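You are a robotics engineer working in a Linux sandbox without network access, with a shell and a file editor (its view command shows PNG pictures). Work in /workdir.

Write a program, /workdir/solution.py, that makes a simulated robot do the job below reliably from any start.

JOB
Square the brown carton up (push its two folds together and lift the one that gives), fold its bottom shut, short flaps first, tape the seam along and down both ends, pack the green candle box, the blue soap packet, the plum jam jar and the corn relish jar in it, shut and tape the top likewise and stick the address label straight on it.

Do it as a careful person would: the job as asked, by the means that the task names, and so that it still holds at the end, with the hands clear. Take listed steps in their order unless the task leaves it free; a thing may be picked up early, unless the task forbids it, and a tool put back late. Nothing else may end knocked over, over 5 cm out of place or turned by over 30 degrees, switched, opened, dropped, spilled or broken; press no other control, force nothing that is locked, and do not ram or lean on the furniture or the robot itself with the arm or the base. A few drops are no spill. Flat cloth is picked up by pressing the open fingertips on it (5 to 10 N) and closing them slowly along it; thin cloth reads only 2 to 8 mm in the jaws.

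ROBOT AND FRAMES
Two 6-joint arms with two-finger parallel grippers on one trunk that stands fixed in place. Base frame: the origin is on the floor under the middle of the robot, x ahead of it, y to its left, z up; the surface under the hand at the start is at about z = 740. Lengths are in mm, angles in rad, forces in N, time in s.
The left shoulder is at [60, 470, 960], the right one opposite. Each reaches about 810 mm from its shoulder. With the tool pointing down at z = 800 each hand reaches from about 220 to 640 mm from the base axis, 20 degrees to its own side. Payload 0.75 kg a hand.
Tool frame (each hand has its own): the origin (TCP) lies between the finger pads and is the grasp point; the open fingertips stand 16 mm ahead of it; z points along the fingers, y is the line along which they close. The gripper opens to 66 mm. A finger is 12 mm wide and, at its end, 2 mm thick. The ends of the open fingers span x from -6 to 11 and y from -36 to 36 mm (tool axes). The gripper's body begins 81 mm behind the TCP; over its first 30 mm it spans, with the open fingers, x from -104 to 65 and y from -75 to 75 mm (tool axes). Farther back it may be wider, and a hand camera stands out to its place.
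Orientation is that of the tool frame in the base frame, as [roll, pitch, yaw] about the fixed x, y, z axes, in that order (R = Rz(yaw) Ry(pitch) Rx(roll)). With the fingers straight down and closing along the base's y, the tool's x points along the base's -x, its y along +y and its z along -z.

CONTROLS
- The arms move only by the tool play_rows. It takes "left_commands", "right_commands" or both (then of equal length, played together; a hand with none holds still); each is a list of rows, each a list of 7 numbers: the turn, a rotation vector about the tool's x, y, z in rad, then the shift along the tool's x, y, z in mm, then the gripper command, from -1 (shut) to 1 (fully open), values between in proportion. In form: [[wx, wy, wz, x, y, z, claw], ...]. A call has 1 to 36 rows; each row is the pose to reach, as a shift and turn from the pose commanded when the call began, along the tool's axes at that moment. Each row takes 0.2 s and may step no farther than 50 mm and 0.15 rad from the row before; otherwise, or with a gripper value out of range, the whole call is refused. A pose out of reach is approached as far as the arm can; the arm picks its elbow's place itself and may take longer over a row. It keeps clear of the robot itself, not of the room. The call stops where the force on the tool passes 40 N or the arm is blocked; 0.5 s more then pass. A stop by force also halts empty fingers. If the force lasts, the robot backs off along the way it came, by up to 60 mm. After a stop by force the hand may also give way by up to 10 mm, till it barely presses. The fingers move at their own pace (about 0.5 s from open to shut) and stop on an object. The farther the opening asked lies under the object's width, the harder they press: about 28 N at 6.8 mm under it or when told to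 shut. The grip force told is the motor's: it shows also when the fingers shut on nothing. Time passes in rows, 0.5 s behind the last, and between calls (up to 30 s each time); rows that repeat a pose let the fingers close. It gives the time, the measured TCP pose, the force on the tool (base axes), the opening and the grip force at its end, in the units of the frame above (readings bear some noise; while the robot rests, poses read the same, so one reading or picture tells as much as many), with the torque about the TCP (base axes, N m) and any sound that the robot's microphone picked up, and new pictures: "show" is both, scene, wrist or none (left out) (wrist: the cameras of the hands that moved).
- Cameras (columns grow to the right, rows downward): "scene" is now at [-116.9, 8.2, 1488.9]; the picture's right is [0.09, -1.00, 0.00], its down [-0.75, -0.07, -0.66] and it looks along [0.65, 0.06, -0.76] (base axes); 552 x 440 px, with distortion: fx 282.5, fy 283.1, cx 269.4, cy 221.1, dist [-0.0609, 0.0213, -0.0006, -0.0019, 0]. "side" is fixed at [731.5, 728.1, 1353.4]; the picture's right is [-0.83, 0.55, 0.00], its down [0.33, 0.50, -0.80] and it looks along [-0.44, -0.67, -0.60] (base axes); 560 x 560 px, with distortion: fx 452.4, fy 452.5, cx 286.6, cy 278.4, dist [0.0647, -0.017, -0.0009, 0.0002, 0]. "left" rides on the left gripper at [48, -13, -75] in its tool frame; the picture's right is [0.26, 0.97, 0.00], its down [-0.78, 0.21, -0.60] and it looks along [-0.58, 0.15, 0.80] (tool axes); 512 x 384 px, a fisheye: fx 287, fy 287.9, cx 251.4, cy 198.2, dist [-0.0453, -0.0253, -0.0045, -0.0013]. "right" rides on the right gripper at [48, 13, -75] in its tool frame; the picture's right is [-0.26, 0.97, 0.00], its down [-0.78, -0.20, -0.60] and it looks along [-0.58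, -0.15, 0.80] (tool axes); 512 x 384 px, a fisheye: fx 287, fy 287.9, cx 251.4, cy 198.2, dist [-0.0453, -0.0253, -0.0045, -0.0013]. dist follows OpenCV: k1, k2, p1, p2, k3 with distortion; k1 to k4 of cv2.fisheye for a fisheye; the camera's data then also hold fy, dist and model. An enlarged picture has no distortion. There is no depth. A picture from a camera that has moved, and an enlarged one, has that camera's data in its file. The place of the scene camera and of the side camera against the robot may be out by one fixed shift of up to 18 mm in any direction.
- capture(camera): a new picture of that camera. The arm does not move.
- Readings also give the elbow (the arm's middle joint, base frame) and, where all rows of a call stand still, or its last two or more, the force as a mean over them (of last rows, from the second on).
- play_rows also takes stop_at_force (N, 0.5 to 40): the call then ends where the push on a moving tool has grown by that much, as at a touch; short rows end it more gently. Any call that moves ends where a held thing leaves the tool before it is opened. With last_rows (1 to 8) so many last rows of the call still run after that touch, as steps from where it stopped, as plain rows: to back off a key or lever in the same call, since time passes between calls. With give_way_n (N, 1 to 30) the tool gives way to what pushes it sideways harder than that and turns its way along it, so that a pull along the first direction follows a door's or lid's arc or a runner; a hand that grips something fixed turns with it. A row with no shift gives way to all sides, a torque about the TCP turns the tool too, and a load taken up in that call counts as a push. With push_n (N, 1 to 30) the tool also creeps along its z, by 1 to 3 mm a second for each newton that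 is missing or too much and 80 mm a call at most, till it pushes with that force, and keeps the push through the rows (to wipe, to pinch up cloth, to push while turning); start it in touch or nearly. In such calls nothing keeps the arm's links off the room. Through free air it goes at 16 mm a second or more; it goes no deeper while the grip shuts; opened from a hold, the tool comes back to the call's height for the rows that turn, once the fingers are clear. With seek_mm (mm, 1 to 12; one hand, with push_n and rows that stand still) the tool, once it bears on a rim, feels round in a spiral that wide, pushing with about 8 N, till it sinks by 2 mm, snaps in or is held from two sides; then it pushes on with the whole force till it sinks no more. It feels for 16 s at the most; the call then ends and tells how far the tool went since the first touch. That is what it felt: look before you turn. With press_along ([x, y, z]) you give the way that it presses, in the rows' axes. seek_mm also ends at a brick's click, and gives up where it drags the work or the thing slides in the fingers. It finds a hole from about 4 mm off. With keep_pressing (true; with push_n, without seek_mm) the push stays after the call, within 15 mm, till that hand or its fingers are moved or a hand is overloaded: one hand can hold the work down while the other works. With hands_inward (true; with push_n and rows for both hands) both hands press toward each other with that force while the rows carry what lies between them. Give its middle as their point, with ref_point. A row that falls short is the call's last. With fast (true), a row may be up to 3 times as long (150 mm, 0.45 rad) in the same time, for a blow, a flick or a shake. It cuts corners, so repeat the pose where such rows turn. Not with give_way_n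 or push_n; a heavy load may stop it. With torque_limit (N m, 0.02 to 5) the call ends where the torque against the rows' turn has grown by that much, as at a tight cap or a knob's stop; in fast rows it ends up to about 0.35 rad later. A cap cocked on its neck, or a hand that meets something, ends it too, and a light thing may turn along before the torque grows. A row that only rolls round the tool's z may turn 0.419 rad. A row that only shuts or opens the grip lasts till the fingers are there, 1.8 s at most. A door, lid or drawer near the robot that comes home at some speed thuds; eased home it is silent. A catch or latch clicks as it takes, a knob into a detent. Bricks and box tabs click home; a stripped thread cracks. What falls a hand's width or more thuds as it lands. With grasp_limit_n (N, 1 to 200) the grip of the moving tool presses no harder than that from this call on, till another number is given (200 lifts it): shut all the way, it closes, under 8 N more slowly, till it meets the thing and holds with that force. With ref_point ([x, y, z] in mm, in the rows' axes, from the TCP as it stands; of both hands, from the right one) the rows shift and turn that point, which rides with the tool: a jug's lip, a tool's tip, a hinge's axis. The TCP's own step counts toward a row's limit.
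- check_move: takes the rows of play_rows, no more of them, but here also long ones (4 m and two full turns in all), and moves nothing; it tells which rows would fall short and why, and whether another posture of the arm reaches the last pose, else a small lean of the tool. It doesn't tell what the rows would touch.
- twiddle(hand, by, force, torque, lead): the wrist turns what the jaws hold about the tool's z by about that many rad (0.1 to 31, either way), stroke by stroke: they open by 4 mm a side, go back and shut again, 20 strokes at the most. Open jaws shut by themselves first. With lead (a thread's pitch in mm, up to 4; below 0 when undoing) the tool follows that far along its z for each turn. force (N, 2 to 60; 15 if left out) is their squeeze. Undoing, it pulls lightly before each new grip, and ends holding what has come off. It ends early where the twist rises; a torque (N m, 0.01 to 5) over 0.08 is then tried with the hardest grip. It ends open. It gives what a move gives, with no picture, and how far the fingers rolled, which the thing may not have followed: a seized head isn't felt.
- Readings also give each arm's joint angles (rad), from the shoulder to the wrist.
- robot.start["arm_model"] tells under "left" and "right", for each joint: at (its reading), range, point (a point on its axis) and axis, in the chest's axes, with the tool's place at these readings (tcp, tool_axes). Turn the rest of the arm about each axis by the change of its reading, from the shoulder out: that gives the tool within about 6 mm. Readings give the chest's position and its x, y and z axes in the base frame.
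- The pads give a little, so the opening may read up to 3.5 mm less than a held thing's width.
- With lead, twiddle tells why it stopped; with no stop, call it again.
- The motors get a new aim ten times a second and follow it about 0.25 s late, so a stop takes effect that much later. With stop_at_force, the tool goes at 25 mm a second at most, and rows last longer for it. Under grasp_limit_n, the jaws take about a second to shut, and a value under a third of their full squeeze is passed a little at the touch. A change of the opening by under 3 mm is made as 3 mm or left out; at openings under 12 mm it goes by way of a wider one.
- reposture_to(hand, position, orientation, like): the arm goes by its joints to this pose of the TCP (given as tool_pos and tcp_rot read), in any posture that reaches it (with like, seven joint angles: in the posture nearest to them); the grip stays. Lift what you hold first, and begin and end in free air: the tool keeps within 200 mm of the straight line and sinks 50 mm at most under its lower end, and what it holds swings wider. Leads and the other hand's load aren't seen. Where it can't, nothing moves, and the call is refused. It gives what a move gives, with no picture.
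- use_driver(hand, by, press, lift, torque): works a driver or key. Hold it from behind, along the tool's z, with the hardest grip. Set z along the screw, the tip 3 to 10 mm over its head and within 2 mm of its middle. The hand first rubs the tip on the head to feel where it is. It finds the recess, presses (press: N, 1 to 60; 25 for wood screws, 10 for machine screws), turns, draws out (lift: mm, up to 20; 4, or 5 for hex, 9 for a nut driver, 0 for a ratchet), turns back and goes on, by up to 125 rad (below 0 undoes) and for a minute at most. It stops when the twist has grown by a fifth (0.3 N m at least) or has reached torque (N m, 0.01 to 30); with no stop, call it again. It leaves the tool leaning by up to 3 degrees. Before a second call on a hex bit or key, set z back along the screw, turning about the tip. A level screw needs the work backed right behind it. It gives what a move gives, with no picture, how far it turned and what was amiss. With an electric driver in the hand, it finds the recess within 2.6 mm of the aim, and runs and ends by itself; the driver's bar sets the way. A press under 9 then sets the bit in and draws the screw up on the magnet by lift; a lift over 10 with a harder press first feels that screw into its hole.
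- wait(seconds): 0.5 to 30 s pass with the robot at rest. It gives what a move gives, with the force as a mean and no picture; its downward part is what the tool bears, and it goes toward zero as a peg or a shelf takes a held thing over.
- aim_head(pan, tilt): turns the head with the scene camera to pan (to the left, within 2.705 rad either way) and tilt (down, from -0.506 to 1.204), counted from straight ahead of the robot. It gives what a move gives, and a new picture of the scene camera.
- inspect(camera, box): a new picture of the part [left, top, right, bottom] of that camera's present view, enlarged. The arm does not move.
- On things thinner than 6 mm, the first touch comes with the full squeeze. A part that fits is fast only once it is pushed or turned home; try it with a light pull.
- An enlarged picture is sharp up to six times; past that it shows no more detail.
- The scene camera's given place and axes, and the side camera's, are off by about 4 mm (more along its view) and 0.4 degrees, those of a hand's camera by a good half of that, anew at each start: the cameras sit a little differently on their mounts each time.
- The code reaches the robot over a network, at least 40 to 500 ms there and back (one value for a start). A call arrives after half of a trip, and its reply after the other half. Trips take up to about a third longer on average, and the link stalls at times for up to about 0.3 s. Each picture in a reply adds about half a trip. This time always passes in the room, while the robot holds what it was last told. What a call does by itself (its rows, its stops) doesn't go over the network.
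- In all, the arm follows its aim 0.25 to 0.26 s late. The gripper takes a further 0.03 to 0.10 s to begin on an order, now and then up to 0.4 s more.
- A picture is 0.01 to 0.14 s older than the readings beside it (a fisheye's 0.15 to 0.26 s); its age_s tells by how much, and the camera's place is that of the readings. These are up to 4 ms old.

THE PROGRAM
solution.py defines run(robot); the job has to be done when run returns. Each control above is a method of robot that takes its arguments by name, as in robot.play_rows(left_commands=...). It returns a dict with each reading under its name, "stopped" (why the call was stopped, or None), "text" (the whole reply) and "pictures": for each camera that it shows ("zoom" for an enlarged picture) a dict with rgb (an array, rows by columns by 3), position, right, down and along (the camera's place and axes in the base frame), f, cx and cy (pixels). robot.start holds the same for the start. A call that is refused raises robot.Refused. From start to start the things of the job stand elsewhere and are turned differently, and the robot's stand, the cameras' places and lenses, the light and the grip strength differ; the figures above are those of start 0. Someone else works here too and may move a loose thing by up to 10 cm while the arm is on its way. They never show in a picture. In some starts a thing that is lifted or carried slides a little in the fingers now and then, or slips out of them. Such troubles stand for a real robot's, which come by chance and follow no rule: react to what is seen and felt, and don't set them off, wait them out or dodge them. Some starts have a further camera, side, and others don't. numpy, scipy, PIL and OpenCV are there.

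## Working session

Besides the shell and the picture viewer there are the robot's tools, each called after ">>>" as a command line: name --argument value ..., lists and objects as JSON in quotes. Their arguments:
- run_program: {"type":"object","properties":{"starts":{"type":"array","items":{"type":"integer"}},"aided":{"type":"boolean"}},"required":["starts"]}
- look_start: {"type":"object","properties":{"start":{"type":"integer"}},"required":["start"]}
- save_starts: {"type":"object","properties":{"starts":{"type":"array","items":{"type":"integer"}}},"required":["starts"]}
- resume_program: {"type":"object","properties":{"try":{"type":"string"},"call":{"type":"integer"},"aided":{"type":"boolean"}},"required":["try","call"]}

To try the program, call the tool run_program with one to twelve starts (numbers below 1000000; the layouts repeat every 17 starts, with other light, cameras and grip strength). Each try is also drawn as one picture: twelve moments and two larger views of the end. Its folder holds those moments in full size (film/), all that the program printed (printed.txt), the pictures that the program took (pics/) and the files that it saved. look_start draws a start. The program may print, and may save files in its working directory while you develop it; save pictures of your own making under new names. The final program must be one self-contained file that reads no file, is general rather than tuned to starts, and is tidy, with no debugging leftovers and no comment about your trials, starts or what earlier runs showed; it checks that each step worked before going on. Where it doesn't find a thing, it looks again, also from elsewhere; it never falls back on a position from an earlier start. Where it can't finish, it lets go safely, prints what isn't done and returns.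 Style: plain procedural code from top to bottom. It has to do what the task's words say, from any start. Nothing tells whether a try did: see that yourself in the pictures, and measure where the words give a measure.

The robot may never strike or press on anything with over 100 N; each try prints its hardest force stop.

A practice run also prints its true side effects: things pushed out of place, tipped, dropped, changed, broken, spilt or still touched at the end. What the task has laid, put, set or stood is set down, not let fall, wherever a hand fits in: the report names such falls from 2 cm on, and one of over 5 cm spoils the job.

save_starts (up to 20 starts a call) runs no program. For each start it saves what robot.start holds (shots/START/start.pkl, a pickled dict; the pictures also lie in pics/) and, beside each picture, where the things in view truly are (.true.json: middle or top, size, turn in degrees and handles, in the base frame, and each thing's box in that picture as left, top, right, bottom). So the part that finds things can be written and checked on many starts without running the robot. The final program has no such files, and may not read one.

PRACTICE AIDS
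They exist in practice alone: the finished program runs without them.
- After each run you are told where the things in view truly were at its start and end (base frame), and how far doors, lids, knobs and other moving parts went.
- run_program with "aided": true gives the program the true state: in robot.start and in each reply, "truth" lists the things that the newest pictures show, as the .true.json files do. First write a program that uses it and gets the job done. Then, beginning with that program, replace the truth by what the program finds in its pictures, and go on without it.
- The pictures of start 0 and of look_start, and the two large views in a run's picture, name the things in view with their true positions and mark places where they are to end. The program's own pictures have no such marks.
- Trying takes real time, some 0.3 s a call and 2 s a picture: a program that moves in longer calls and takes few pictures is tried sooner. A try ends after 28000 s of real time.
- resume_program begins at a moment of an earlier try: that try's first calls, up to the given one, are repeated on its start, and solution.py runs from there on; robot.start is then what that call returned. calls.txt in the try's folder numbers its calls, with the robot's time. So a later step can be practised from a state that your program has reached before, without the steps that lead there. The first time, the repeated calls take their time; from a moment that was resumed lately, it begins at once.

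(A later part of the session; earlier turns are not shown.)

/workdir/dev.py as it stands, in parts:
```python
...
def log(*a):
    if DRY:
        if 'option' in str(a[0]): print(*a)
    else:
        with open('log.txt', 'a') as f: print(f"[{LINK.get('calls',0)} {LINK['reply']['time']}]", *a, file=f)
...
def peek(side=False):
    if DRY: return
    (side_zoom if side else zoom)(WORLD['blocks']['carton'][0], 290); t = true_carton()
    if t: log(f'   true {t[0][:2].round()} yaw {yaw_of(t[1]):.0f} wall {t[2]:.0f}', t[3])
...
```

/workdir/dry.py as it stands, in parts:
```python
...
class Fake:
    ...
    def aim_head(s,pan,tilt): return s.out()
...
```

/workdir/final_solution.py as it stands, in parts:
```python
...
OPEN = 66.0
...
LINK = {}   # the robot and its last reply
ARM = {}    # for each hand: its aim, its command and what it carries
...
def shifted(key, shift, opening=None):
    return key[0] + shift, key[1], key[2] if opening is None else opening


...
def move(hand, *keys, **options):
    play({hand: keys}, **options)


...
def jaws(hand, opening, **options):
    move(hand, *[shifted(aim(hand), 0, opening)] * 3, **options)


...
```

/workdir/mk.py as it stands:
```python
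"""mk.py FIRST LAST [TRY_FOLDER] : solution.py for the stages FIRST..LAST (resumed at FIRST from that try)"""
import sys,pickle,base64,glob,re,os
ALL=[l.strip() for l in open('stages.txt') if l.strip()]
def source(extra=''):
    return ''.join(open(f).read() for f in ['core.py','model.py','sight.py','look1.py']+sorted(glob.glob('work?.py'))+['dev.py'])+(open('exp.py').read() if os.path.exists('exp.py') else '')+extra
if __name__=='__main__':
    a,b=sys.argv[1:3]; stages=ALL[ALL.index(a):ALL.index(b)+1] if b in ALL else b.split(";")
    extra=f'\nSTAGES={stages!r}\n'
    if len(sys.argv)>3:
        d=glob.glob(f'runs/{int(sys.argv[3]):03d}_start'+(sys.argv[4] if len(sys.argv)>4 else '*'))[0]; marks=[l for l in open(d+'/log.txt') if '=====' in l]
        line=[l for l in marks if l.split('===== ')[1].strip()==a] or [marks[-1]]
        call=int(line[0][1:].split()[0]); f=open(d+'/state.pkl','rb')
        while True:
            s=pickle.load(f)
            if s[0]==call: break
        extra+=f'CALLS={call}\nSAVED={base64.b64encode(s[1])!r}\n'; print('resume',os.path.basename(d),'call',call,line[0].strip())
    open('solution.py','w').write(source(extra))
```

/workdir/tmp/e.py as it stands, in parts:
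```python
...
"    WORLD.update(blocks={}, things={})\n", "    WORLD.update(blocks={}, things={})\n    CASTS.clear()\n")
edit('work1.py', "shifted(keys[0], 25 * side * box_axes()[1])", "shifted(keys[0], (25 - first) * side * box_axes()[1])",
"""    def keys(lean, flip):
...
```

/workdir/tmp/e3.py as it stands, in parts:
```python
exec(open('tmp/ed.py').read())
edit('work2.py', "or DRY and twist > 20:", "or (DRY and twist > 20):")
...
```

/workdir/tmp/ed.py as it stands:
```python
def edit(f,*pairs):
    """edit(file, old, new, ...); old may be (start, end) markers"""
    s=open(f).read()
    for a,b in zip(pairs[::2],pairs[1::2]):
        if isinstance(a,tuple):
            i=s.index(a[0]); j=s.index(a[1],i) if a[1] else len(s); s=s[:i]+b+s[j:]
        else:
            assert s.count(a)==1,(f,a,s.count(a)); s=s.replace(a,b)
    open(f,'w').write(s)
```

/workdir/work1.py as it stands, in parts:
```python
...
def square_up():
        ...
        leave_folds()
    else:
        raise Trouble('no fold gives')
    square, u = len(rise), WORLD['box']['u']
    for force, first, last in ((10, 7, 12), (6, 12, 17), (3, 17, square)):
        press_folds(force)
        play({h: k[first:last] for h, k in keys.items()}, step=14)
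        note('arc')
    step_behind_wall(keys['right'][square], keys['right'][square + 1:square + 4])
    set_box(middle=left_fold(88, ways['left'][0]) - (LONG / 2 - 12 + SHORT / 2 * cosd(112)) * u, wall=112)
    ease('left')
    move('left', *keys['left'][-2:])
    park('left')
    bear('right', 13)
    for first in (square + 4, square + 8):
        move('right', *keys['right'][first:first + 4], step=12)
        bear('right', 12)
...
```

>>> run_program --starts '[203,211,213,144,83,128,140,205,208]' --aided true

```text
start 203: the program ran to its end; ended at 241 s after 134 calls; force stops 0; side effects: none; picture: runs/141_start203/film.png
truly, at the start (base frame, mm): brown carton middle [359.0, 124.0, 742.0], turned -88.0 degrees; green candle box middle [450.0, 439.0, 760.0], turned -88.0 degrees; brown carton inside top [315.0, 122.0, 828.0], turned -88.0 degrees; blue soap packet middle [396.0, 326.0, 755.0], turned 16.0 degrees; plum jam jar middle [299.0, 486.0, 773.0], turned -104.0 degrees; corn relish jar middle [288.0, 373.0, 773.0], turned 111.0 degrees; address label middle [448.0, -246.0, 815.0], turned -77.0 degrees; brown carton back wall middle [365.0, -46.0, 752.0], turned to 178.0 degrees (shut 90.0, open 0.0); brown carton back bottom flap middle [272.0, -49.0, 752.0], turned to 0.0 degrees (shut 90.0, open 0.0); brown carton back top flap middle [459.0, -42.0, 752.0], turned to 0.0 degrees (shut 90.0, open 0.0); brown carton left wall middle [358.0, 159.0, 749.0], turned to 2.0 degrees (shut 90.0, open 0.0); brown carton front bottom flap middle [266.0, 121.0, 742.0], turned to 0.0 degrees (shut 90.0, open 0.0); brown carton front top flap middle [453.0, 127.0, 742.0], turned to 0.0 degrees (shut 90.0, open 0.0); brown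 carton left bottom flap middle [268.0, 156.0, 749.0], turned to 0.0 degrees (shut 90.0, open 0.0); brown carton left top flap middle [448.0, 162.0, 749.0], turned to 0.0 degrees (shut 90.0, open 0.0); label feeder middle [474.0, -240.0, 777.0], turned -77.0 degrees
truly, at the end (base frame, mm): brown carton middle [300.0, 75.0, 876.0], turned -145.0 degrees; green candle box middle [450.0, 439.0, 760.0], turned -88.0 degrees; brown carton inside top [349.0, 4.0, 921.0], turned -145.0 degrees; blue soap packet middle [396.0, 326.0, 755.0], turned 16.0 degrees; plum jam jar middle [299.0, 486.0, 773.0], turned -104.0 degrees; corn relish jar middle [288.0, 373.0, 773.0], turned 111.0 degrees; address label middle [448.0, -246.0, 815.0], turned -77.0 degrees; brown carton back bottom flap middle [403.0, -70.0, 970.0], turned to -5.0 degrees (shut 90.0, open 0.0); brown carton right bottom flap middle [250.0, -66.0, 966.0], turned to 0.0 degrees (shut 90.0, open 0.0); brown carton back wall middle [401.0, -66.0, 876.0], turned to 89.4 degrees (shut 90.0, open 0.0); brown carton left bottom flap middle [449.0, 73.0, 966.0], turned to 1.2 degrees (shut 90.0, open 0.0); brown carton front bottom flap middle [300.0, 75.0, 970.0], turned to 0.1 degrees (shut 90.0, open 0.0); brown carton right wall middle [250.0, -66.0, 876.0], turned to 90.6 degrees (shut 90.0, open 0.0); brown carton left wall middle [450.0, 74.0, 876.0], turned to 90.6 degrees (shut 90.0, open 0.0); brown carton back top flap middle [401.0, -67.0, 783.0], turned to -0.1 degrees (shut 90.0, open 0.0); brown carton right top flap middle [250.0, -66.0, 787.0], turned to -0.0 degrees (shut 90.0, open 0.0)
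truly, parts that move: brown carton back wall turns from 90 (shut) to 0 (open) degrees: 178 at the start, 45 to 178 on the way, 89.4 at the end; brown carton back bottom flap turns from 90 (shut) to 0 (open) degrees: 0 at the start, -20 to 0 on the way, -5 at the end; brown carton back top flap turns from 90 (shut) to 0 (open) degrees: 0 at the start, -0.1 to 0 on the way, -0.1 at the end; brown carton left wall turns from 90 (shut) to 0 (open) degrees: 2 at the start, 2 to 135 on the way, 90.6 at the end; brown carton front bottom flap turns from 90 (shut) to 0 (open) degrees: 0 at the start, 0 to 0.1 on the way, 0.1 at the end; brown carton front top flap turns from 90 (shut) to 0 (open) degrees: 0 at the start, 0 to 0 on the way, 0 at the end; brown carton left bottom flap turns from 90 (shut) to 0 (open) degrees: 0 at the start, 0 to 1.7 on the way, 1.2 at the end; brown carton left top flap turns from 90 (shut) to 0 (open) degrees: 0 at the start, 0 to 0.1 on the way, 0.1 at the end
done 237.6

start 211: the program ran to its end; ended at 210 s after 124 calls; force stops 0; side effects: none; picture: runs/141_start211/film.png
truly, at the start (base frame, mm): brown carton middle [403.0, 64.0, 742.0], turned -90.0 degrees; green candle box middle [413.0, 453.0, 760.0], turned -109.0 degrees; brown carton inside top [358.0, 64.0, 828.0], turned -90.0 degrees; blue soap packet middle [441.0, 319.0, 755.0], turned -40.0 degrees; plum jam jar middle [288.0, 420.0, 773.0], turned -90.0 degrees; corn relish jar middle [305.0, 323.0, 773.0], turned -60.0 degrees; address label middle [471.0, -297.0, 815.0], turned -98.0 degrees; brown carton back bottom flap middle [307.0, -105.0, 752.0], turned to 0.0 degrees (shut 90.0, open 0.0); brown carton back wall middle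 [401.0, -106.0, 752.0], turned to 178.0 degrees (shut 90.0, open 0.0); brown carton front bottom flap middle [309.0, 65.0, 742.0], turned to 0.0 degrees (shut 90.0, open 0.0); brown carton left bottom flap middle [313.0, 100.0, 749.0], turned to 0.0 degrees (shut 90.0, open 0.0); brown carton left wall middle [403.0, 99.0, 749.0], turned to 2.0 degrees (shut 90.0, open 0.0); brown carton back top flap middle [495.0, -107.0, 752.0], turned to 0.0 degrees (shut 90.0, open 0.0); brown carton front top flap middle [496.0, 63.0, 742.0], turned to 0.0 degrees (shut 90.0, open 0.0); brown carton left top flap middle [493.0, 98.0, 749.0], turned to 0.0 degrees (shut 90.0, open 0.0); red tape gun middle [586.0, 428.0, 769.0], turned -95.0 degrees
truly, at the end (base frame, mm): brown carton middle [315.0, 75.0, 876.0], turned -145.0 degrees; green candle box middle [413.0, 453.0, 760.0], turned -109.0 degrees; brown carton inside top [365.0, 4.0, 921.0], turned -145.0 degrees; blue soap packet middle [441.0, 319.0, 755.0], turned -40.0 degrees; plum jam jar middle [288.0, 420.0, 773.0], turned -90.0 degrees; corn relish jar middle [305.0, 323.0, 773.0], turned -60.0 degrees; address label middle [471.0, -297.0, 815.0], turned -98.0 degrees; brown carton back bottom flap middle [403.0, -76.0, 970.0], turned to -1.3 degrees (shut 90.0, open 0.0); brown carton right bottom flap middle [259.0, -70.0, 966.0], turned to 0.0 degrees (shut 90.0, open 0.0); brown carton back wall middle [403.0, -75.0, 876.0], turned to 95.0 degrees (shut 90.0, open 0.0); brown carton front bottom flap middle [315.0, 74.0, 970.0], turned to 1.2 degrees (shut 90.0, open 0.0); brown carton left bottom flap middle [458.0, 70.0, 966.0], turned to -0.0 degrees (shut 90.0, open 0.0); brown carton right wall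 middle [259.0, -70.0, 876.0], turned to 85.0 degrees (shut 90.0, open 0.0); brown carton left wall middle [458.0, 70.0, 876.0], turned to 85.0 degrees (shut 90.0, open 0.0); brown carton back top flap middle [403.0, -75.0, 783.0], turned to 0.0 degrees (shut 90.0, open 0.0); brown carton right top flap middle [259.0, -70.0, 787.0], turned to -0.3 degrees (shut 90.0, open 0.0)
truly, parts that move: brown carton back bottom flap turns from 90 (shut) to 0 (open) degrees: 0 at the start, -13.6 to 0 on the way, -1.3 at the end; brown carton back wall turns from 90 (shut) to 0 (open) degrees: 178 at the start, 45 to 178 on the way, 95 at the end; brown carton front bottom flap turns from 90 (shut) to 0 (open) degrees: 0 at the start, 0 to 2.1 on the way, 1.2 at the end; brown carton left bottom flap turns from 90 (shut) to 0 (open) degrees: 0 at the start, 0 to 0 on the way, -0 at the end; brown carton left wall turns from 90 (shut) to 0 (open) degrees: 2 at the start, 2 to 135 on the way, 85 at the end; brown carton back top flap turns from 90 (shut) to 0 (open) degrees: 0 at the start, 0 to 0 on the way, 0 at the end; brown carton front top flap turns from 90 (shut) to 0 (open) degrees: 0 at the start, 0 to 0 on the way, 0 at the end; brown carton left top flap turns from 90 (shut) to 0 (open) degrees: 0 at the start, 0 to 1.2 on the way, 1.2 at the end
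done 206.8

start 213: the program ran to its end; ended at 321 s after 172 calls; force stops 0; side effects: none; picture: runs/141_start213/film.png
truly, at the start (base frame, mm): green candle box middle [473.0, 333.0, 760.0], turned -102.0 degrees; brown carton inside top [424.0, -68.0, 828.0], turned -109.0 degrees; blue soap packet middle [472.0, 110.0, 755.0], turned -12.0 degrees; plum jam jar middle [369.0, 322.0, 773.0], turned -14.0 degrees; corn relish jar middle [360.0, 135.0, 773.0], turned 38.0 degrees; address label middle [574.0, -412.0, 815.0], turned -79.0 degrees; brown carton back bottom flap middle [322.0, -213.0, 752.0], turned to 0.0 degrees (shut 90.0, open 0.0); brown carton right bottom flap middle [315.0, -247.0, 745.0], turned to -0.0 degrees (shut 90.0, open 0.0); brown carton back wall middle [411.0, -243.0, 752.0], turned to 178.0 degrees (shut 90.0, open 0.0); brown carton front bottom flap middle [377.0, -52.0, 742.0], turned to 0.0 degrees (shut 90.0, open 0.0); brown carton right wall middle [400.0, -276.0, 745.0], turned to 2.0 degrees (shut 90.0, open 0.0); brown carton left bottom flap middle [392.0, -20.0, 749.0], turned to 0.0 degrees (shut 90.0, open 0.0); brown carton left wall middle [477.0, -49.0, 749.0], turned to 2.0 degrees (shut 90.0, open 0.0); brown carton back top flap middle [500.0, -273.0, 752.0], turned to 0.0 degrees (shut 90.0, open 0.0); brown carton right top flap middle [485.0, -305.0, 745.0], turned to -0.0 degrees (shut 90.0, open 0.0); red tape gun middle [631.0, 281.0, 769.0], turned -76.0 degrees
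truly, at the end (base frame, mm): brown carton middle [313.0, 76.0, 876.0], turned -144.0 degrees; green candle box middle [473.0, 333.0, 760.0], turned -102.0 degrees; brown carton inside top [364.0, 5.0, 921.0], turned -144.0 degrees; blue soap packet middle [393.0, 423.0, 755.0], turned -11.0 degrees; plum jam jar middle [369.0, 322.0, 773.0], turned -14.0 degrees; corn relish jar middle [509.0, 224.0, 773.0], turned 39.0 degrees; address label middle [574.0, -412.0, 815.0], turned -79.0 degrees; brown carton back bottom flap middle [414.0, -67.0, 970.0], turned to -1.3 degrees (shut 90.0, open 0.0); brown carton right bottom flap middle [265.0, -66.0, 966.0], turned to 0.0 degrees (shut 90.0, open 0.0); brown carton back wall middle [414.0, -66.0, 876.0], turned to 90.6 degrees (shut 90.0, open 0.0); brown carton front bottom flap middle [313.0, 75.0, 970.0], turned to 0.2 degrees (shut 90.0, open 0.0); brown carton left bottom flap middle [462.0, 75.0, 966.0], turned to 1.3 degrees (shut 90.0, open 0.0); brown carton right wall middle [265.0, -67.0, 876.0], turned to 89.4 degrees (shut 90.0, open 0.0); brown carton left wall middle [462.0, 76.0, 876.0], turned to 89.4 degrees (shut 90.0, open 0.0); brown carton back top flap middle [414.0, -66.0, 783.0], turned to -0.0 degrees (shut 90.0, open 0.0); brown carton right top flap middle [264.0, -67.0, 787.0], turned to -0.2 degrees (shut 90.0, open 0.0)
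truly, parts that move: brown carton back bottom flap turns from 90 (shut) to 0 (open) degrees: 0 at the start, -13.4 to 0 on the way, -1.3 at the end; brown carton right bottom flap turns from 90 (shut) to 0 (open) degrees: -0 at the start, -0 to -0 on the way, 0 at the end; brown carton back wall turns from 90 (shut) to 0 (open) degrees: 178 at the start, 45 to 178 on the way, 90.6 at the end; brown carton front bottom flap turns from 90 (shut) to 0 (open) degrees: 0 at the start, 0 to 0.2 on the way, 0.2 at the end; brown carton right wall turns from 90 (shut) to 0 (open) degrees: 2 at the start, 2 to 135 on the way, 89.4 at the end; brown carton left bottom flap turns from 90 (shut) to 0 (open) degrees: 0 at the start, 0 to 3 on the way, 1.3 at the end; brown carton left wall turns from 90 (shut) to 0 (open) degrees: 2 at the start, 2 to 135 on the way, 89.4 at the end; brown carton back top flap turns from 90 (shut) to 0 (open) degrees: 0 at the start, 0 to 0 on the way, -0 at the end
done 317.1

start 144: the program ran to its end; ended at 279 s after 158 calls; force stops 0; side effects: none; picture: runs/141_start144/film.png
truly, at the start (base frame, mm): brown carton middle [447.0, -31.0, 742.0], turned -68.0 degrees; green candle box middle [499.0, 329.0, 760.0], turned -92.0 degrees; brown carton inside top [405.0, -47.0, 828.0], turned -68.0 degrees; blue soap packet middle [513.0, 203.0, 755.0], turned 61.0 degrees; plum jam jar middle [382.0, 314.0, 773.0], turned -113.0 degrees; corn relish jar middle [398.0, 206.0, 773.0], turned -77.0 degrees; address label middle [656.0, -368.0, 815.0], turned -80.0 degrees; brown carton left bottom flap middle [350.0, -31.0, 749.0], turned to 0.0 degrees (shut 90.0, open 0.0); brown carton front bottom flap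 middle [359.0, -65.0, 742.0], turned to 0.0 degrees (shut 90.0, open 0.0); brown carton left top flap middle [517.0, 35.0, 749.0], turned to 0.0 degrees (shut 90.0, open 0.0); brown carton left wall middle [434.0, 2.0, 749.0], turned to 2.0 degrees (shut 90.0, open 0.0); red tape gun middle [654.0, 310.0, 769.0], turned -82.0 degrees; brown carton front top flap middle [534.0, 4.0, 742.0], turned to 0.0 degrees (shut 90.0, open 0.0); brown carton back bottom flap middle [422.0, -223.0, 752.0], turned to 0.0 degrees (shut 90.0, open 0.0); brown carton back wall middle [509.0, -188.0, 752.0], turned to 178.0 degrees (shut 90.0, open 0.0); brown carton back top flap middle [596.0, -154.0, 752.0], turned to 0.0 degrees (shut 90.0, open 0.0)
truly, at the end (base frame, mm): brown carton middle [338.0, 72.0, 876.0], turned -145.0 degrees; green candle box middle [499.0, 329.0, 760.0], turned -92.0 degrees; brown carton inside top [388.0, 1.0, 921.0], turned -145.0 degrees; blue soap packet middle [513.0, 203.0, 755.0], turned 61.0 degrees; plum jam jar middle [382.0, 314.0, 773.0], turned -113.0 degrees; corn relish jar middle [411.0, 401.0, 773.0], turned -77.0 degrees; address label middle [656.0, -368.0, 815.0], turned -80.0 degrees; brown carton back bottom flap middle [429.0, -77.0, 970.0], turned to -1.2 degrees (shut 90.0, open 0.0); brown carton right bottom flap middle [283.0, -72.0, 966.0], turned to 0.0 degrees (shut 90.0, open 0.0); brown carton back wall middle [428.0, -76.0, 876.0], turned to 93.9 degrees (shut 90.0, open 0.0); brown carton left bottom flap middle [483.0, 68.0, 966.0], turned to -0.0 degrees (shut 90.0, open 0.0); brown carton front bottom flap middle [339.0, 72.0, 970.0], turned to 1.1 degrees (shut 90.0, open 0.0); brown carton right wall middle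 [283.0, -72.0, 876.0], turned to 86.1 degrees (shut 90.0, open 0.0); brown carton left wall middle [483.0, 68.0, 876.0], turned to 86.1 degrees (shut 90.0, open 0.0); brown carton back top flap middle [428.0, -76.0, 783.0], turned to 0.0 degrees (shut 90.0, open 0.0); brown carton right top flap middle [283.0, -72.0, 787.0], turned to -0.5 degrees (shut 90.0, open 0.0)
truly, parts that move: brown carton left bottom flap turns from 90 (shut) to 0 (open) degrees: 0 at the start, 0 to 0 on the way, -0 at the end; brown carton front bottom flap turns from 90 (shut) to 0 (open) degrees: 0 at the start, 0 to 1.5 on the way, 1.1 at the end; brown carton left top flap turns from 90 (shut) to 0 (open) degrees: 0 at the start, 0 to 1.1 on the way, 1.1 at the end; brown carton left wall turns from 90 (shut) to 0 (open) degrees: 2 at the start, 2 to 135 on the way, 86.1 at the end; brown carton front top flap turns from 90 (shut) to 0 (open) degrees: 0 at the start, 0 to 0.1 on the way, 0 at the end; brown carton back bottom flap turns from 90 (shut) to 0 (open) degrees: 0 at the start, -13.2 to 0 on the way, -1.2 at the end; brown carton back wall turns from 90 (shut) to 0 (open) degrees: 178 at the start, 45 to 178 on the way, 93.9 at the end; brown carton back top flap turns from 90 (shut) to 0 (open) degrees: 0 at the start, 0 to 0 on the way, 0 at the end
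done 276.1

start 83: the program ran to its end; ended at 271 s after 163 calls; force stops 0; side effects: none; picture: runs/141_start83/film.png
truly, at the start (base frame, mm): brown carton middle [345.0, 48.0, 742.0], turned -75.0 degrees; green candle box middle [300.0, 455.0, 760.0], turned -8.0 degrees; brown carton inside top [302.0, 36.0, 828.0], turned -75.0 degrees; blue soap packet middle [450.0, 298.0, 755.0], turned -113.0 degrees; plum jam jar middle [313.0, 335.0, 773.0], turned -75.0 degrees; corn relish jar middle [274.0, 252.0, 773.0], turned -113.0 degrees; address label middle [401.0, -343.0, 815.0], turned -126.0 degrees; brown carton back wall middle [389.0, -116.0, 752.0], turned to 178.0 degrees (shut 90.0, open 0.0); brown carton left wall middle [336.0, 81.0, 749.0], turned to 2.0 degrees (shut 90.0, open 0.0); brown carton front bottom flap middle [254.0, 23.0, 742.0], turned to 0.0 degrees (shut 90.0, open 0.0); brown carton back bottom flap middle [299.0, -141.0, 752.0], turned to 0.0 degrees (shut 90.0, open 0.0); brown carton left bottom flap middle [249.0, 58.0, 749.0], turned to 0.0 degrees (shut 90.0, open 0.0); brown carton front top flap middle [435.0, 72.0, 742.0], turned to 0.0 degrees (shut 90.0, open 0.0); brown carton back top flap middle [480.0, -92.0, 752.0], turned to 0.0 degrees (shut 90.0, open 0.0); brown carton left top flap middle [422.0, 105.0, 749.0], turned to 0.0 degrees (shut 90.0, open 0.0); brown carton right top flap middle [485.0, -127.0, 745.0], turned to -0.0 degrees (shut 90.0, open 0.0)
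truly, at the end (base frame, mm): brown carton middle [308.0, 67.0, 876.0], turned -145.0 degrees; green candle box middle [300.0, 455.0, 760.0], turned -8.0 degrees; brown carton inside top [357.0, -4.0, 921.0], turned -145.0 degrees; blue soap packet middle [450.0, 298.0, 755.0], turned -113.0 degrees; plum jam jar middle [409.0, 410.0, 773.0], turned -75.0 degrees; corn relish jar middle [274.0, 252.0, 773.0], turned -113.0 degrees; address label middle [401.0, -343.0, 815.0], turned -126.0 degrees; brown carton back bottom flap middle [404.0, -78.0, 970.0], turned to -1.3 degrees (shut 90.0, open 0.0); brown carton right bottom flap middle [255.0, -74.0, 966.0], turned to 0.0 degrees (shut 90.0, open 0.0); brown carton back wall middle [404.0, -78.0, 876.0], turned to 91.1 degrees (shut 90.0, open 0.0); brown carton right wall middle [256.0, -75.0, 876.0], turned to 88.9 degrees (shut 90.0, open 0.0); brown carton front bottom flap middle [308.0, 67.0, 970.0], turned to 0.1 degrees (shut 90.0, open 0.0); brown carton left bottom flap middle [456.0, 64.0, 966.0], turned to -0.0 degrees (shut 90.0, open 0.0); brown carton left wall middle [456.0, 64.0, 876.0], turned to 88.9 degrees (shut 90.0, open 0.0); brown carton back top flap middle [404.0, -78.0, 783.0], turned to 0.0 degrees (shut 90.0, open 0.0); brown carton right top flap middle [255.0, -75.0, 787.0], turned to -0.7 degrees (shut 90.0, open 0.0)
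truly, parts that move: brown carton back wall turns from 90 (shut) to 0 (open) degrees: 178 at the start, 45 to 178 on the way, 91.1 at the end; brown carton left wall turns from 90 (shut) to 0 (open) degrees: 2 at the start, 2 to 135 on the way, 88.9 at the end; brown carton front bottom flap turns from 90 (shut) to 0 (open) degrees: 0 at the start, 0 to 0.1 on the way, 0.1 at the end; brown carton back bottom flap turns from 90 (shut) to 0 (open) degrees: 0 at the start, -13.3 to 0 on the way, -1.3 at the end; brown carton left bottom flap turns from 90 (shut) to 0 (open) degrees: 0 at the start, 0 to 0 on the way, -0 at the end; brown carton front top flap turns from 90 (shut) to 0 (open) degrees: 0 at the start, 0 to 0 on the way, 0 at the end; brown carton back top flap turns from 90 (shut) to 0 (open) degrees: 0 at the start, 0 to 0 on the way, 0 at the end; brown carton left top flap turns from 90 (shut) to 0 (open) degrees: 0 at the start, 0 to 1.4 on the way, 1.4 at the end
done 267.9

start 128: the program ran to its end; ended at 311 s after 170 calls; force stops 0; side effects: none; picture: runs/141_start128/film.png
truly, at the start (base frame, mm): brown carton middle [466.0, -82.0, 742.0], turned -109.0 degrees; green candle box middle [473.0, 333.0, 760.0], turned -102.0 degrees; brown carton inside top [424.0, -68.0, 828.0], turned -109.0 degrees; blue soap packet middle [472.0, 110.0, 755.0], turned -12.0 degrees; plum jam jar middle [369.0, 322.0, 773.0], turned -14.0 degrees; corn relish jar middle [360.0, 135.0, 773.0], turned 38.0 degrees; address label middle [574.0, -412.0, 815.0], turned -79.0 degrees; brown carton back bottom flap middle [322.0, -213.0, 752.0], turned to 0.0 degrees (shut 90.0, open 0.0); brown carton front bottom flap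 middle [377.0, -52.0, 742.0], turned to 0.0 degrees (shut 90.0, open 0.0); brown carton back wall middle [411.0, -243.0, 752.0], turned to 178.0 degrees (shut 90.0, open 0.0); brown carton left bottom flap middle [392.0, -20.0, 749.0], turned to 0.0 degrees (shut 90.0, open 0.0); brown carton left wall middle [477.0, -49.0, 749.0], turned to 2.0 degrees (shut 90.0, open 0.0); brown carton back top flap middle [500.0, -273.0, 752.0], turned to 0.0 degrees (shut 90.0, open 0.0); brown carton front top flap middle [555.0, -112.0, 742.0], turned to 0.0 degrees (shut 90.0, open 0.0); brown carton left top flap middle [562.0, -78.0, 749.0], turned to 0.0 degrees (shut 90.0, open 0.0); red tape gun middle [631.0, 281.0, 769.0], turned -76.0 degrees
truly, at the end (base frame, mm): brown carton middle [326.0, 72.0, 876.0], turned -145.0 degrees; green candle box middle [473.0, 333.0, 760.0], turned -102.0 degrees; brown carton inside top [376.0, 1.0, 921.0], turned -145.0 degrees; blue soap packet middle [387.0, 423.0, 755.0], turned -12.0 degrees; plum jam jar middle [369.0, 322.0, 773.0], turned -14.0 degrees; corn relish jar middle [509.0, 223.0, 773.0], turned 38.0 degrees; address label middle [574.0, -412.0, 815.0], turned -79.0 degrees; brown carton back bottom flap middle [426.0, -72.0, 970.0], turned to -1.3 degrees (shut 90.0, open 0.0); brown carton right bottom flap middle [276.0, -70.0, 966.0], turned to 0.0 degrees (shut 90.0, open 0.0); brown carton back wall middle [425.0, -71.0, 876.0], turned to 90.3 degrees (shut 90.0, open 0.0); brown carton front bottom flap middle [326.0, 72.0, 970.0], turned to 0.0 degrees (shut 90.0, open 0.0); brown carton left bottom flap middle [474.0, 70.0, 966.0], turned to 1.2 degrees (shut 90.0, open 0.0); brown carton right wall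 middle [276.0, -70.0, 876.0], turned to 89.7 degrees (shut 90.0, open 0.0); brown carton left wall middle [475.0, 71.0, 876.0], turned to 89.7 degrees (shut 90.0, open 0.0); brown carton back top flap middle [425.0, -71.0, 783.0], turned to -0.1 degrees (shut 90.0, open 0.0); brown carton right top flap middle [276.0, -70.0, 787.0], turned to -0.0 degrees (shut 90.0, open 0.0)
truly, parts that move: brown carton back bottom flap turns from 90 (shut) to 0 (open) degrees: 0 at the start, -12.5 to 0 on the way, -1.3 at the end; brown carton front bottom flap turns from 90 (shut) to 0 (open) degrees: 0 at the start, 0 to 0 on the way, 0 at the end; brown carton back wall turns from 90 (shut) to 0 (open) degrees: 178 at the start, 45 to 178 on the way, 90.3 at the end; brown carton left bottom flap turns from 90 (shut) to 0 (open) degrees: 0 at the start, 0 to 3.3 on the way, 1.2 at the end; brown carton left wall turns from 90 (shut) to 0 (open) degrees: 2 at the start, 2 to 135 on the way, 89.7 at the end; brown carton back top flap turns from 90 (shut) to 0 (open) degrees: 0 at the start, -0.1 to 0 on the way, -0.1 at the end; brown carton front top flap turns from 90 (shut) to 0 (open) degrees: 0 at the start, 0 to 0 on the way, 0 at the end; brown carton left top flap turns from 90 (shut) to 0 (open) degrees: 0 at the start, 0 to 0.2 on the way, 0.2 at the end
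done 307.7

start 140: the program ran to its end; ended at 239 s after 148 calls; force stops 0; side effects: none; picture: runs/141_start140/film.png
truly, at the start (base frame, mm): brown carton middle [339.0, 39.0, 742.0], turned -77.0 degrees; green candle box middle [309.0, 364.0, 760.0], turned -99.0 degrees; brown carton inside top [296.0, 29.0, 828.0], turned -77.0 degrees; blue soap packet middle [314.0, 245.0, 755.0], turned 4.0 degrees; plum jam jar middle [228.0, 348.0, 773.0], turned 45.0 degrees; corn relish jar middle [223.0, 235.0, 773.0], turned -61.0 degrees; address label middle [408.0, -361.0, 815.0], turned -88.0 degrees; brown carton back wall middle [378.0, -127.0, 752.0], turned to 178.0 degrees (shut 90.0, open 0.0); brown carton back bottom flap middle [286.0, -148.0, 752.0], turned to 0.0 degrees (shut 90.0, open 0.0); brown carton back top flap middle [469.0, -105.0, 752.0], turned to 0.0 degrees (shut 90.0, open 0.0); brown carton left wall middle [331.0, 73.0, 749.0], turned to 2.0 degrees (shut 90.0, open 0.0); brown carton front bottom flap middle [248.0, 17.0, 742.0], turned to 0.0 degrees (shut 90.0, open 0.0); brown carton front top flap middle [431.0, 60.0, 742.0], turned to 0.0 degrees (shut 90.0, open 0.0); brown carton left bottom flap middle [244.0, 53.0, 749.0], turned to 0.0 degrees (shut 90.0, open 0.0); brown carton left top flap middle [419.0, 93.0, 749.0], turned to 0.0 degrees (shut 90.0, open 0.0); red tape gun middle [451.0, 422.0, 769.0], turned -97.0 degrees
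truly, at the end (base frame, mm): brown carton middle [304.0, 66.0, 876.0], turned -146.0 degrees; green candle box middle [309.0, 364.0, 760.0], turned -99.0 degrees; brown carton inside top [353.0, -5.0, 921.0], turned -146.0 degrees; blue soap packet middle [314.0, 245.0, 755.0], turned 4.0 degrees; plum jam jar middle [228.0, 348.0, 773.0], turned 45.0 degrees; corn relish jar middle [223.0, 235.0, 773.0], turned -61.0 degrees; address label middle [408.0, -361.0, 815.0], turned -88.0 degrees; brown carton back bottom flap middle [402.0, -78.0, 970.0], turned to -1.4 degrees (shut 90.0, open 0.0); brown carton right bottom flap middle [252.0, -74.0, 966.0], turned to 0.0 degrees (shut 90.0, open 0.0); brown carton back wall middle [402.0, -77.0, 876.0], turned to 90.4 degrees (shut 90.0, open 0.0); brown carton left bottom flap middle [454.0, 63.0, 966.0], turned to 0.0 degrees (shut 90.0, open 0.0); brown carton front bottom flap middle [304.0, 66.0, 970.0], turned to 0.0 degrees (shut 90.0, open 0.0); brown carton right wall middle [253.0, -74.0, 876.0], turned to 89.6 degrees (shut 90.0, open 0.0); brown carton left wall middle [454.0, 63.0, 876.0], turned to 89.6 degrees (shut 90.0, open 0.0); brown carton back top flap middle [402.0, -78.0, 783.0], turned to -0.2 degrees (shut 90.0, open 0.0); brown carton right top flap middle [252.0, -74.0, 787.0], turned to -0.1 degrees (shut 90.0, open 0.0)
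truly, parts that move: brown carton back wall turns from 90 (shut) to 0 (open) degrees: 178 at the start, 45 to 178 on the way, 90.4 at the end; brown carton back bottom flap turns from 90 (shut) to 0 (open) degrees: 0 at the start, -12.2 to 0 on the way, -1.4 at the end; brown carton back top flap turns from 90 (shut) to 0 (open) degrees: 0 at the start, -0.3 to 0 on the way, -0.2 at the end; brown carton left wall turns from 90 (shut) to 0 (open) degrees: 2 at the start, 2 to 135 on the way, 89.6 at the end; brown carton front bottom flap turns from 90 (shut) to 0 (open) degrees: 0 at the start, 0 to 0 on the way, 0 at the end; brown carton front top flap turns from 90 (shut) to 0 (open) degrees: 0 at the start, 0 to 0.1 on the way, 0.1 at the end; brown carton left bottom flap turns from 90 (shut) to 0 (open) degrees: 0 at the start, 0 to 0 on the way, 0 at the end; brown carton left top flap turns from 90 (shut) to 0 (open) degrees: 0 at the start, 0 to 0.1 on the way, 0.1 at the end
done 235.8

start 205: the program ran to its end; ended at 222 s after 133 calls; force stops 0; side effects: none; picture: runs/141_start205/film.png
truly, at the start (base frame, mm): brown carton middle [415.0, 105.0, 742.0], turned -90.0 degrees; green candle box middle [333.0, 484.0, 760.0], turned -99.0 degrees; brown carton inside top [370.0, 105.0, 828.0], turned -90.0 degrees; blue soap packet middle [410.0, 298.0, 755.0], turned -4.0 degrees; plum jam jar middle [335.0, 375.0, 773.0], turned 77.0 degrees; corn relish jar middle [324.0, 295.0, 773.0], turned -175.0 degrees; address label middle [495.0, -300.0, 815.0], turned -90.0 degrees; brown carton back bottom flap middle [321.0, -65.0, 752.0], turned to 0.0 degrees (shut 90.0, open 0.0); brown carton back wall middle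 [415.0, -65.0, 752.0], turned to 178.0 degrees (shut 90.0, open 0.0); brown carton right bottom flap middle [325.0, -100.0, 745.0], turned to -0.0 degrees (shut 90.0, open 0.0); brown carton front bottom flap middle [321.0, 105.0, 742.0], turned to 0.0 degrees (shut 90.0, open 0.0); brown carton left bottom flap middle [325.0, 140.0, 749.0], turned to 0.0 degrees (shut 90.0, open 0.0); brown carton left wall middle [415.0, 140.0, 749.0], turned to 2.0 degrees (shut 90.0, open 0.0); brown carton back top flap middle [509.0, -65.0, 752.0], turned to 0.0 degrees (shut 90.0, open 0.0); brown carton right top flap middle [505.0, -100.0, 745.0], turned to -0.0 degrees (shut 90.0, open 0.0); brown carton front top flap middle [509.0, 105.0, 742.0], turned to 0.0 degrees (shut 90.0, open 0.0)
truly, at the end (base frame, mm): brown carton middle [305.0, 75.0, 876.0], turned -145.0 degrees; green candle box middle [333.0, 484.0, 760.0], turned -99.0 degrees; brown carton inside top [355.0, 4.0, 921.0], turned -145.0 degrees; blue soap packet middle [425.0, 327.0, 755.0], turned -4.0 degrees; plum jam jar middle [335.0, 375.0, 773.0], turned 77.0 degrees; corn relish jar middle [324.0, 295.0, 773.0], turned -175.0 degrees; address label middle [495.0, -300.0, 815.0], turned -90.0 degrees; brown carton back bottom flap middle [392.0, -76.0, 970.0], turned to -1.3 degrees (shut 90.0, open 0.0); brown carton right bottom flap middle [248.0, -70.0, 966.0], turned to 0.0 degrees (shut 90.0, open 0.0); brown carton back wall middle [392.0, -76.0, 876.0], turned to 95.0 degrees (shut 90.0, open 0.0); brown carton left bottom flap middle [449.0, 69.0, 966.0], turned to -0.0 degrees (shut 90.0, open 0.0); brown carton front bottom flap middle [305.0, 75.0, 970.0], turned to 0.6 degrees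 (shut 90.0, open 0.0); brown carton right wall middle [248.0, -70.0, 876.0], turned to 85.0 degrees (shut 90.0, open 0.0); brown carton left wall middle [449.0, 69.0, 876.0], turned to 85.0 degrees (shut 90.0, open 0.0); brown carton back top flap middle [392.0, -76.0, 783.0], turned to -0.2 degrees (shut 90.0, open 0.0); brown carton right top flap middle [248.0, -70.0, 787.0], turned to -0.4 degrees (shut 90.0, open 0.0)
truly, parts that move: brown carton back bottom flap turns from 90 (shut) to 0 (open) degrees: 0 at the start, -11.9 to 0 on the way, -1.3 at the end; brown carton back wall turns from 90 (shut) to 0 (open) degrees: 178 at the start, 45 to 178 on the way, 95 at the end; brown carton right bottom flap turns from 90 (shut) to 0 (open) degrees: -0 at the start, -0 to -0 on the way, 0 at the end; brown carton front bottom flap turns from 90 (shut) to 0 (open) degrees: 0 at the start, 0 to 0.6 on the way, 0.6 at the end; brown carton left bottom flap turns from 90 (shut) to 0 (open) degrees: 0 at the start, 0 to 0 on the way, -0 at the end; brown carton left wall turns from 90 (shut) to 0 (open) degrees: 2 at the start, 2 to 135 on the way, 85 at the end; brown carton back top flap turns from 90 (shut) to 0 (open) degrees: 0 at the start, -0.2 to 0 on the way, -0.2 at the end; brown carton right top flap turns from 90 (shut) to 0 (open) degrees: -0 at the start, -0.4 to -0 on the way, -0.4 at the end
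done 219.1

start 208: the program ran to its end; ended at 248 s after 164 calls; force stops 0; side effects: none; picture: runs/141_start208/film.png
truly, at the start (base frame, mm): brown carton middle [339.0, 39.0, 742.0], turned -77.0 degrees; green candle box middle [309.0, 364.0, 760.0], turned -99.0 degrees; brown carton inside top [296.0, 29.0, 828.0], turned -77.0 degrees; blue soap packet middle [314.0, 245.0, 755.0], turned 4.0 degrees; plum jam jar middle [228.0, 348.0, 773.0], turned 45.0 degrees; corn relish jar middle [223.0, 235.0, 773.0], turned -61.0 degrees; address label middle [408.0, -361.0, 815.0], turned -88.0 degrees; brown carton back wall middle [378.0, -127.0, 752.0], turned to 178.0 degrees (shut 90.0, open 0.0); brown carton left wall middle [331.0, 73.0, 749.0], turned to 2.0 degrees (shut 90.0, open 0.0); brown carton front top flap middle [431.0, 60.0, 742.0], turned to 0.0 degrees (shut 90.0, open 0.0); brown carton front bottom flap middle [248.0, 17.0, 742.0], turned to 0.0 degrees (shut 90.0, open 0.0); brown carton left top flap middle [419.0, 93.0, 749.0], turned to 0.0 degrees (shut 90.0, open 0.0); brown carton back top flap middle [469.0, -105.0, 752.0], turned to 0.0 degrees (shut 90.0, open 0.0); brown carton left bottom flap middle [244.0, 53.0, 749.0], turned to 0.0 degrees (shut 90.0, open 0.0); brown carton back bottom flap middle [286.0, -148.0, 752.0], turned to 0.0 degrees (shut 90.0, open 0.0); red tape gun middle [451.0, 422.0, 769.0], turned -97.0 degrees
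truly, at the end (base frame, mm): brown carton middle [312.0, 67.0, 876.0], turned -146.0 degrees; green candle box middle [309.0, 364.0, 760.0], turned -99.0 degrees; brown carton inside top [360.0, -5.0, 921.0], turned -146.0 degrees; blue soap packet middle [242.0, 484.0, 755.0], turned 4.0 degrees; plum jam jar middle [228.0, 348.0, 773.0], turned 45.0 degrees; corn relish jar middle [223.0, 235.0, 773.0], turned -61.0 degrees; address label middle [408.0, -361.0, 815.0], turned -88.0 degrees; brown carton back bottom flap middle [409.0, -78.0, 970.0], turned to -1.3 degrees (shut 90.0, open 0.0); brown carton right bottom flap middle [259.0, -74.0, 966.0], turned to 0.0 degrees (shut 90.0, open 0.0); brown carton back wall middle [408.0, -77.0, 876.0], turned to 90.4 degrees (shut 90.0, open 0.0); brown carton left bottom flap middle [461.0, 63.0, 966.0], turned to 0.0 degrees (shut 90.0, open 0.0); brown carton front bottom flap middle [312.0, 67.0, 970.0], turned to 0.0 degrees (shut 90.0, open 0.0); brown carton right wall middle [259.0, -74.0, 876.0], turned to 89.6 degrees (shut 90.0, open 0.0); brown carton left wall middle [461.0, 63.0, 876.0], turned to 89.6 degrees (shut 90.0, open 0.0); brown carton back top flap middle [409.0, -77.0, 783.0], turned to -0.2 degrees (shut 90.0, open 0.0); brown carton right top flap middle [259.0, -74.0, 787.0], turned to -0.3 degrees (shut 90.0, open 0.0)
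truly, parts that move: brown carton back wall turns from 90 (shut) to 0 (open) degrees: 178 at the start, 45 to 178 on the way, 90.4 at the end; brown carton left wall turns from 90 (shut) to 0 (open) degrees: 2 at the start, 2 to 135 on the way, 89.6 at the end; brown carton front top flap turns from 90 (shut) to 0 (open) degrees: 0 at the start, 0 to 0.2 on the way, 0.2 at the end; brown carton front bottom flap turns from 90 (shut) to 0 (open) degrees: 0 at the start, 0 to 0 on the way, 0 at the end; brown carton left top flap turns from 90 (shut) to 0 (open) degrees: 0 at the start, 0 to 0.6 on the way, 0.6 at the end; brown carton back top flap turns from 90 (shut) to 0 (open) degrees: 0 at the start, -0.2 to 0 on the way, -0.2 at the end; brown carton left bottom flap turns from 90 (shut) to 0 (open) degrees: 0 at the start, 0 to 0 on the way, 0 at the end; brown carton back bottom flap turns from 90 (shut) to 0 (open) degrees: 0 at the start, -12.1 to 0 on the way, -1.3 at the end
done 245.5
```

```bash
cd /workdir && export OMP_NUM_THREADS=1 && cat > tmp/sq.py <<'E'
import glob,re,sys
for f in sorted(glob.glob(f'runs/{sys.argv[1]}_*/log.txt')):
    t=open(f).read(); t=t[t.index('===== square_up'):]; t=t[:t.index('pinched')] if 'pinched' in t else t
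    out=[]
    for l in t.split('\n'):
        m=re.search(r'true .* wall (\d+)',l)
        if m: out.append(m.group(1))
        m=re.search(r'\] (caged|bent).* r: e=\[([^\]]*)\] F=\[([^\]]*)\]',l)
        if m: out.append(f"{m.group(1)}(ez={m.group(2).split()[2]} Fz={m.group(3).split()[2]})")
        m=re.search(r'look .* wall (\d+) m ([\d.]+)',l)
        if m and int(m.group(1))>5: out.append(f'L{m.group(1)}/{m.group(2)}')
        if 'TROUBLE' in l: out.append(l[l.index('TROUBLE'):][:50])
    print(f.split('/')[1],*out)
E
python3 tmp/sq.py 141
```

```text
141_start128 29 89 92 caged(ez=-1. Fz=5.) 117 bent(ez=-21. Fz=3.) 133 bent(ez=-1.2 Fz=12.) 135 L115/0.87 L115/0.88 L126/0.84 L124/0.87 L123/0.86
141_start140 31 90 92 caged(ez=-2.1 Fz=4.) 116 bent(ez=-25.5 Fz=7.) 135 bent(ez=-0.9 Fz=14.) 135 L119/0.93 L119/0.88 L128/0.93 L125/0.92 L125/0.85
141_start144 31 87 91 caged(ez=7.2 Fz=8.) 94 bent(ez=1.6 Fz=14.) 115 bent(ez=-8.3 Fz=12.) 135 L116/0.88 L116/0.85 L125/0.82 L125/0.82
141_start203 31 90 93 caged(ez=0. Fz=9.) 114 bent(ez=-25.6 Fz=4.) 135 bent(ez=-3. Fz=11.) 135 L119/0.79 L119/0.73 L125/0.79 L125/0.66
141_start205 32 91 93 caged(ez=6.8 Fz=13.) 99 bent(ez=5.3 Fz=10.) 114 bent(ez=-5.7 Fz=11.) 135 L115/0.88 L115/0.94 L124/0.93 L124/0.86
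141_start208 31 91 94 caged(ez=0.2 Fz=6.) 113 bent(ez=-25.5 Fz=6.) 135 bent(ez=-0.4 Fz=11.) 135 L115/0.91 L115/0.90 L123/0.91 L124/0.88
141_start211 30 90 93 caged(ez=5.6 Fz=16.) 99 bent(ez=4.3 Fz=11.) 114 bent(ez=-6.4 Fz=12.) 135 L114/0.83 L114/0.84 L122/0.90 L122/0.80
141_start213 31 89 93 caged(ez=3. Fz=8.) 110 bent(ez=-21.2 Fz=4.) 132 bent(ez=-1.4 Fz=12.) 135 L113/0.86 L113/0.90 L122/0.87 L122/0.87
141_start83 32 90 92 caged(ez=5. Fz=14.) 102 bent(ez=-25. Fz=4.) 133 bent(ez=-6.9 Fz=13.) 135 L119/0.82 L118/0.79 L125/0.80 L125/0.83
```

```bash
cd /workdir && export OMP_NUM_THREADS=1 && python3 - <<'E'
exec(open('tmp/ed.py').read())
edit('work1.py', "keys['right'][square + 1:square + 4])", "keys['right'][square + 1:square + 3])")
E
cat > exp.py <<'E'
def finish(): LINK['robot'].aim_head(pan=2.0, tilt=0)
_sbw = step_behind_wall; ONCE = [1]
def step_behind_wall(holding, behind):
    if ONCE:
        ONCE.pop(); ARM['right']['force'] = 0 * Z
        move('right', shifted(holding, 30 * Z), step=8, bend=4); jaws('right', OPEN); peek()
        ARM['right']['force'] = -8 * Z
        return move('right', *behind, step=8, bend=4)
    _sbw(holding, behind)
E
python3 mk.py survey open_carton
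```

```text
(no output)
```

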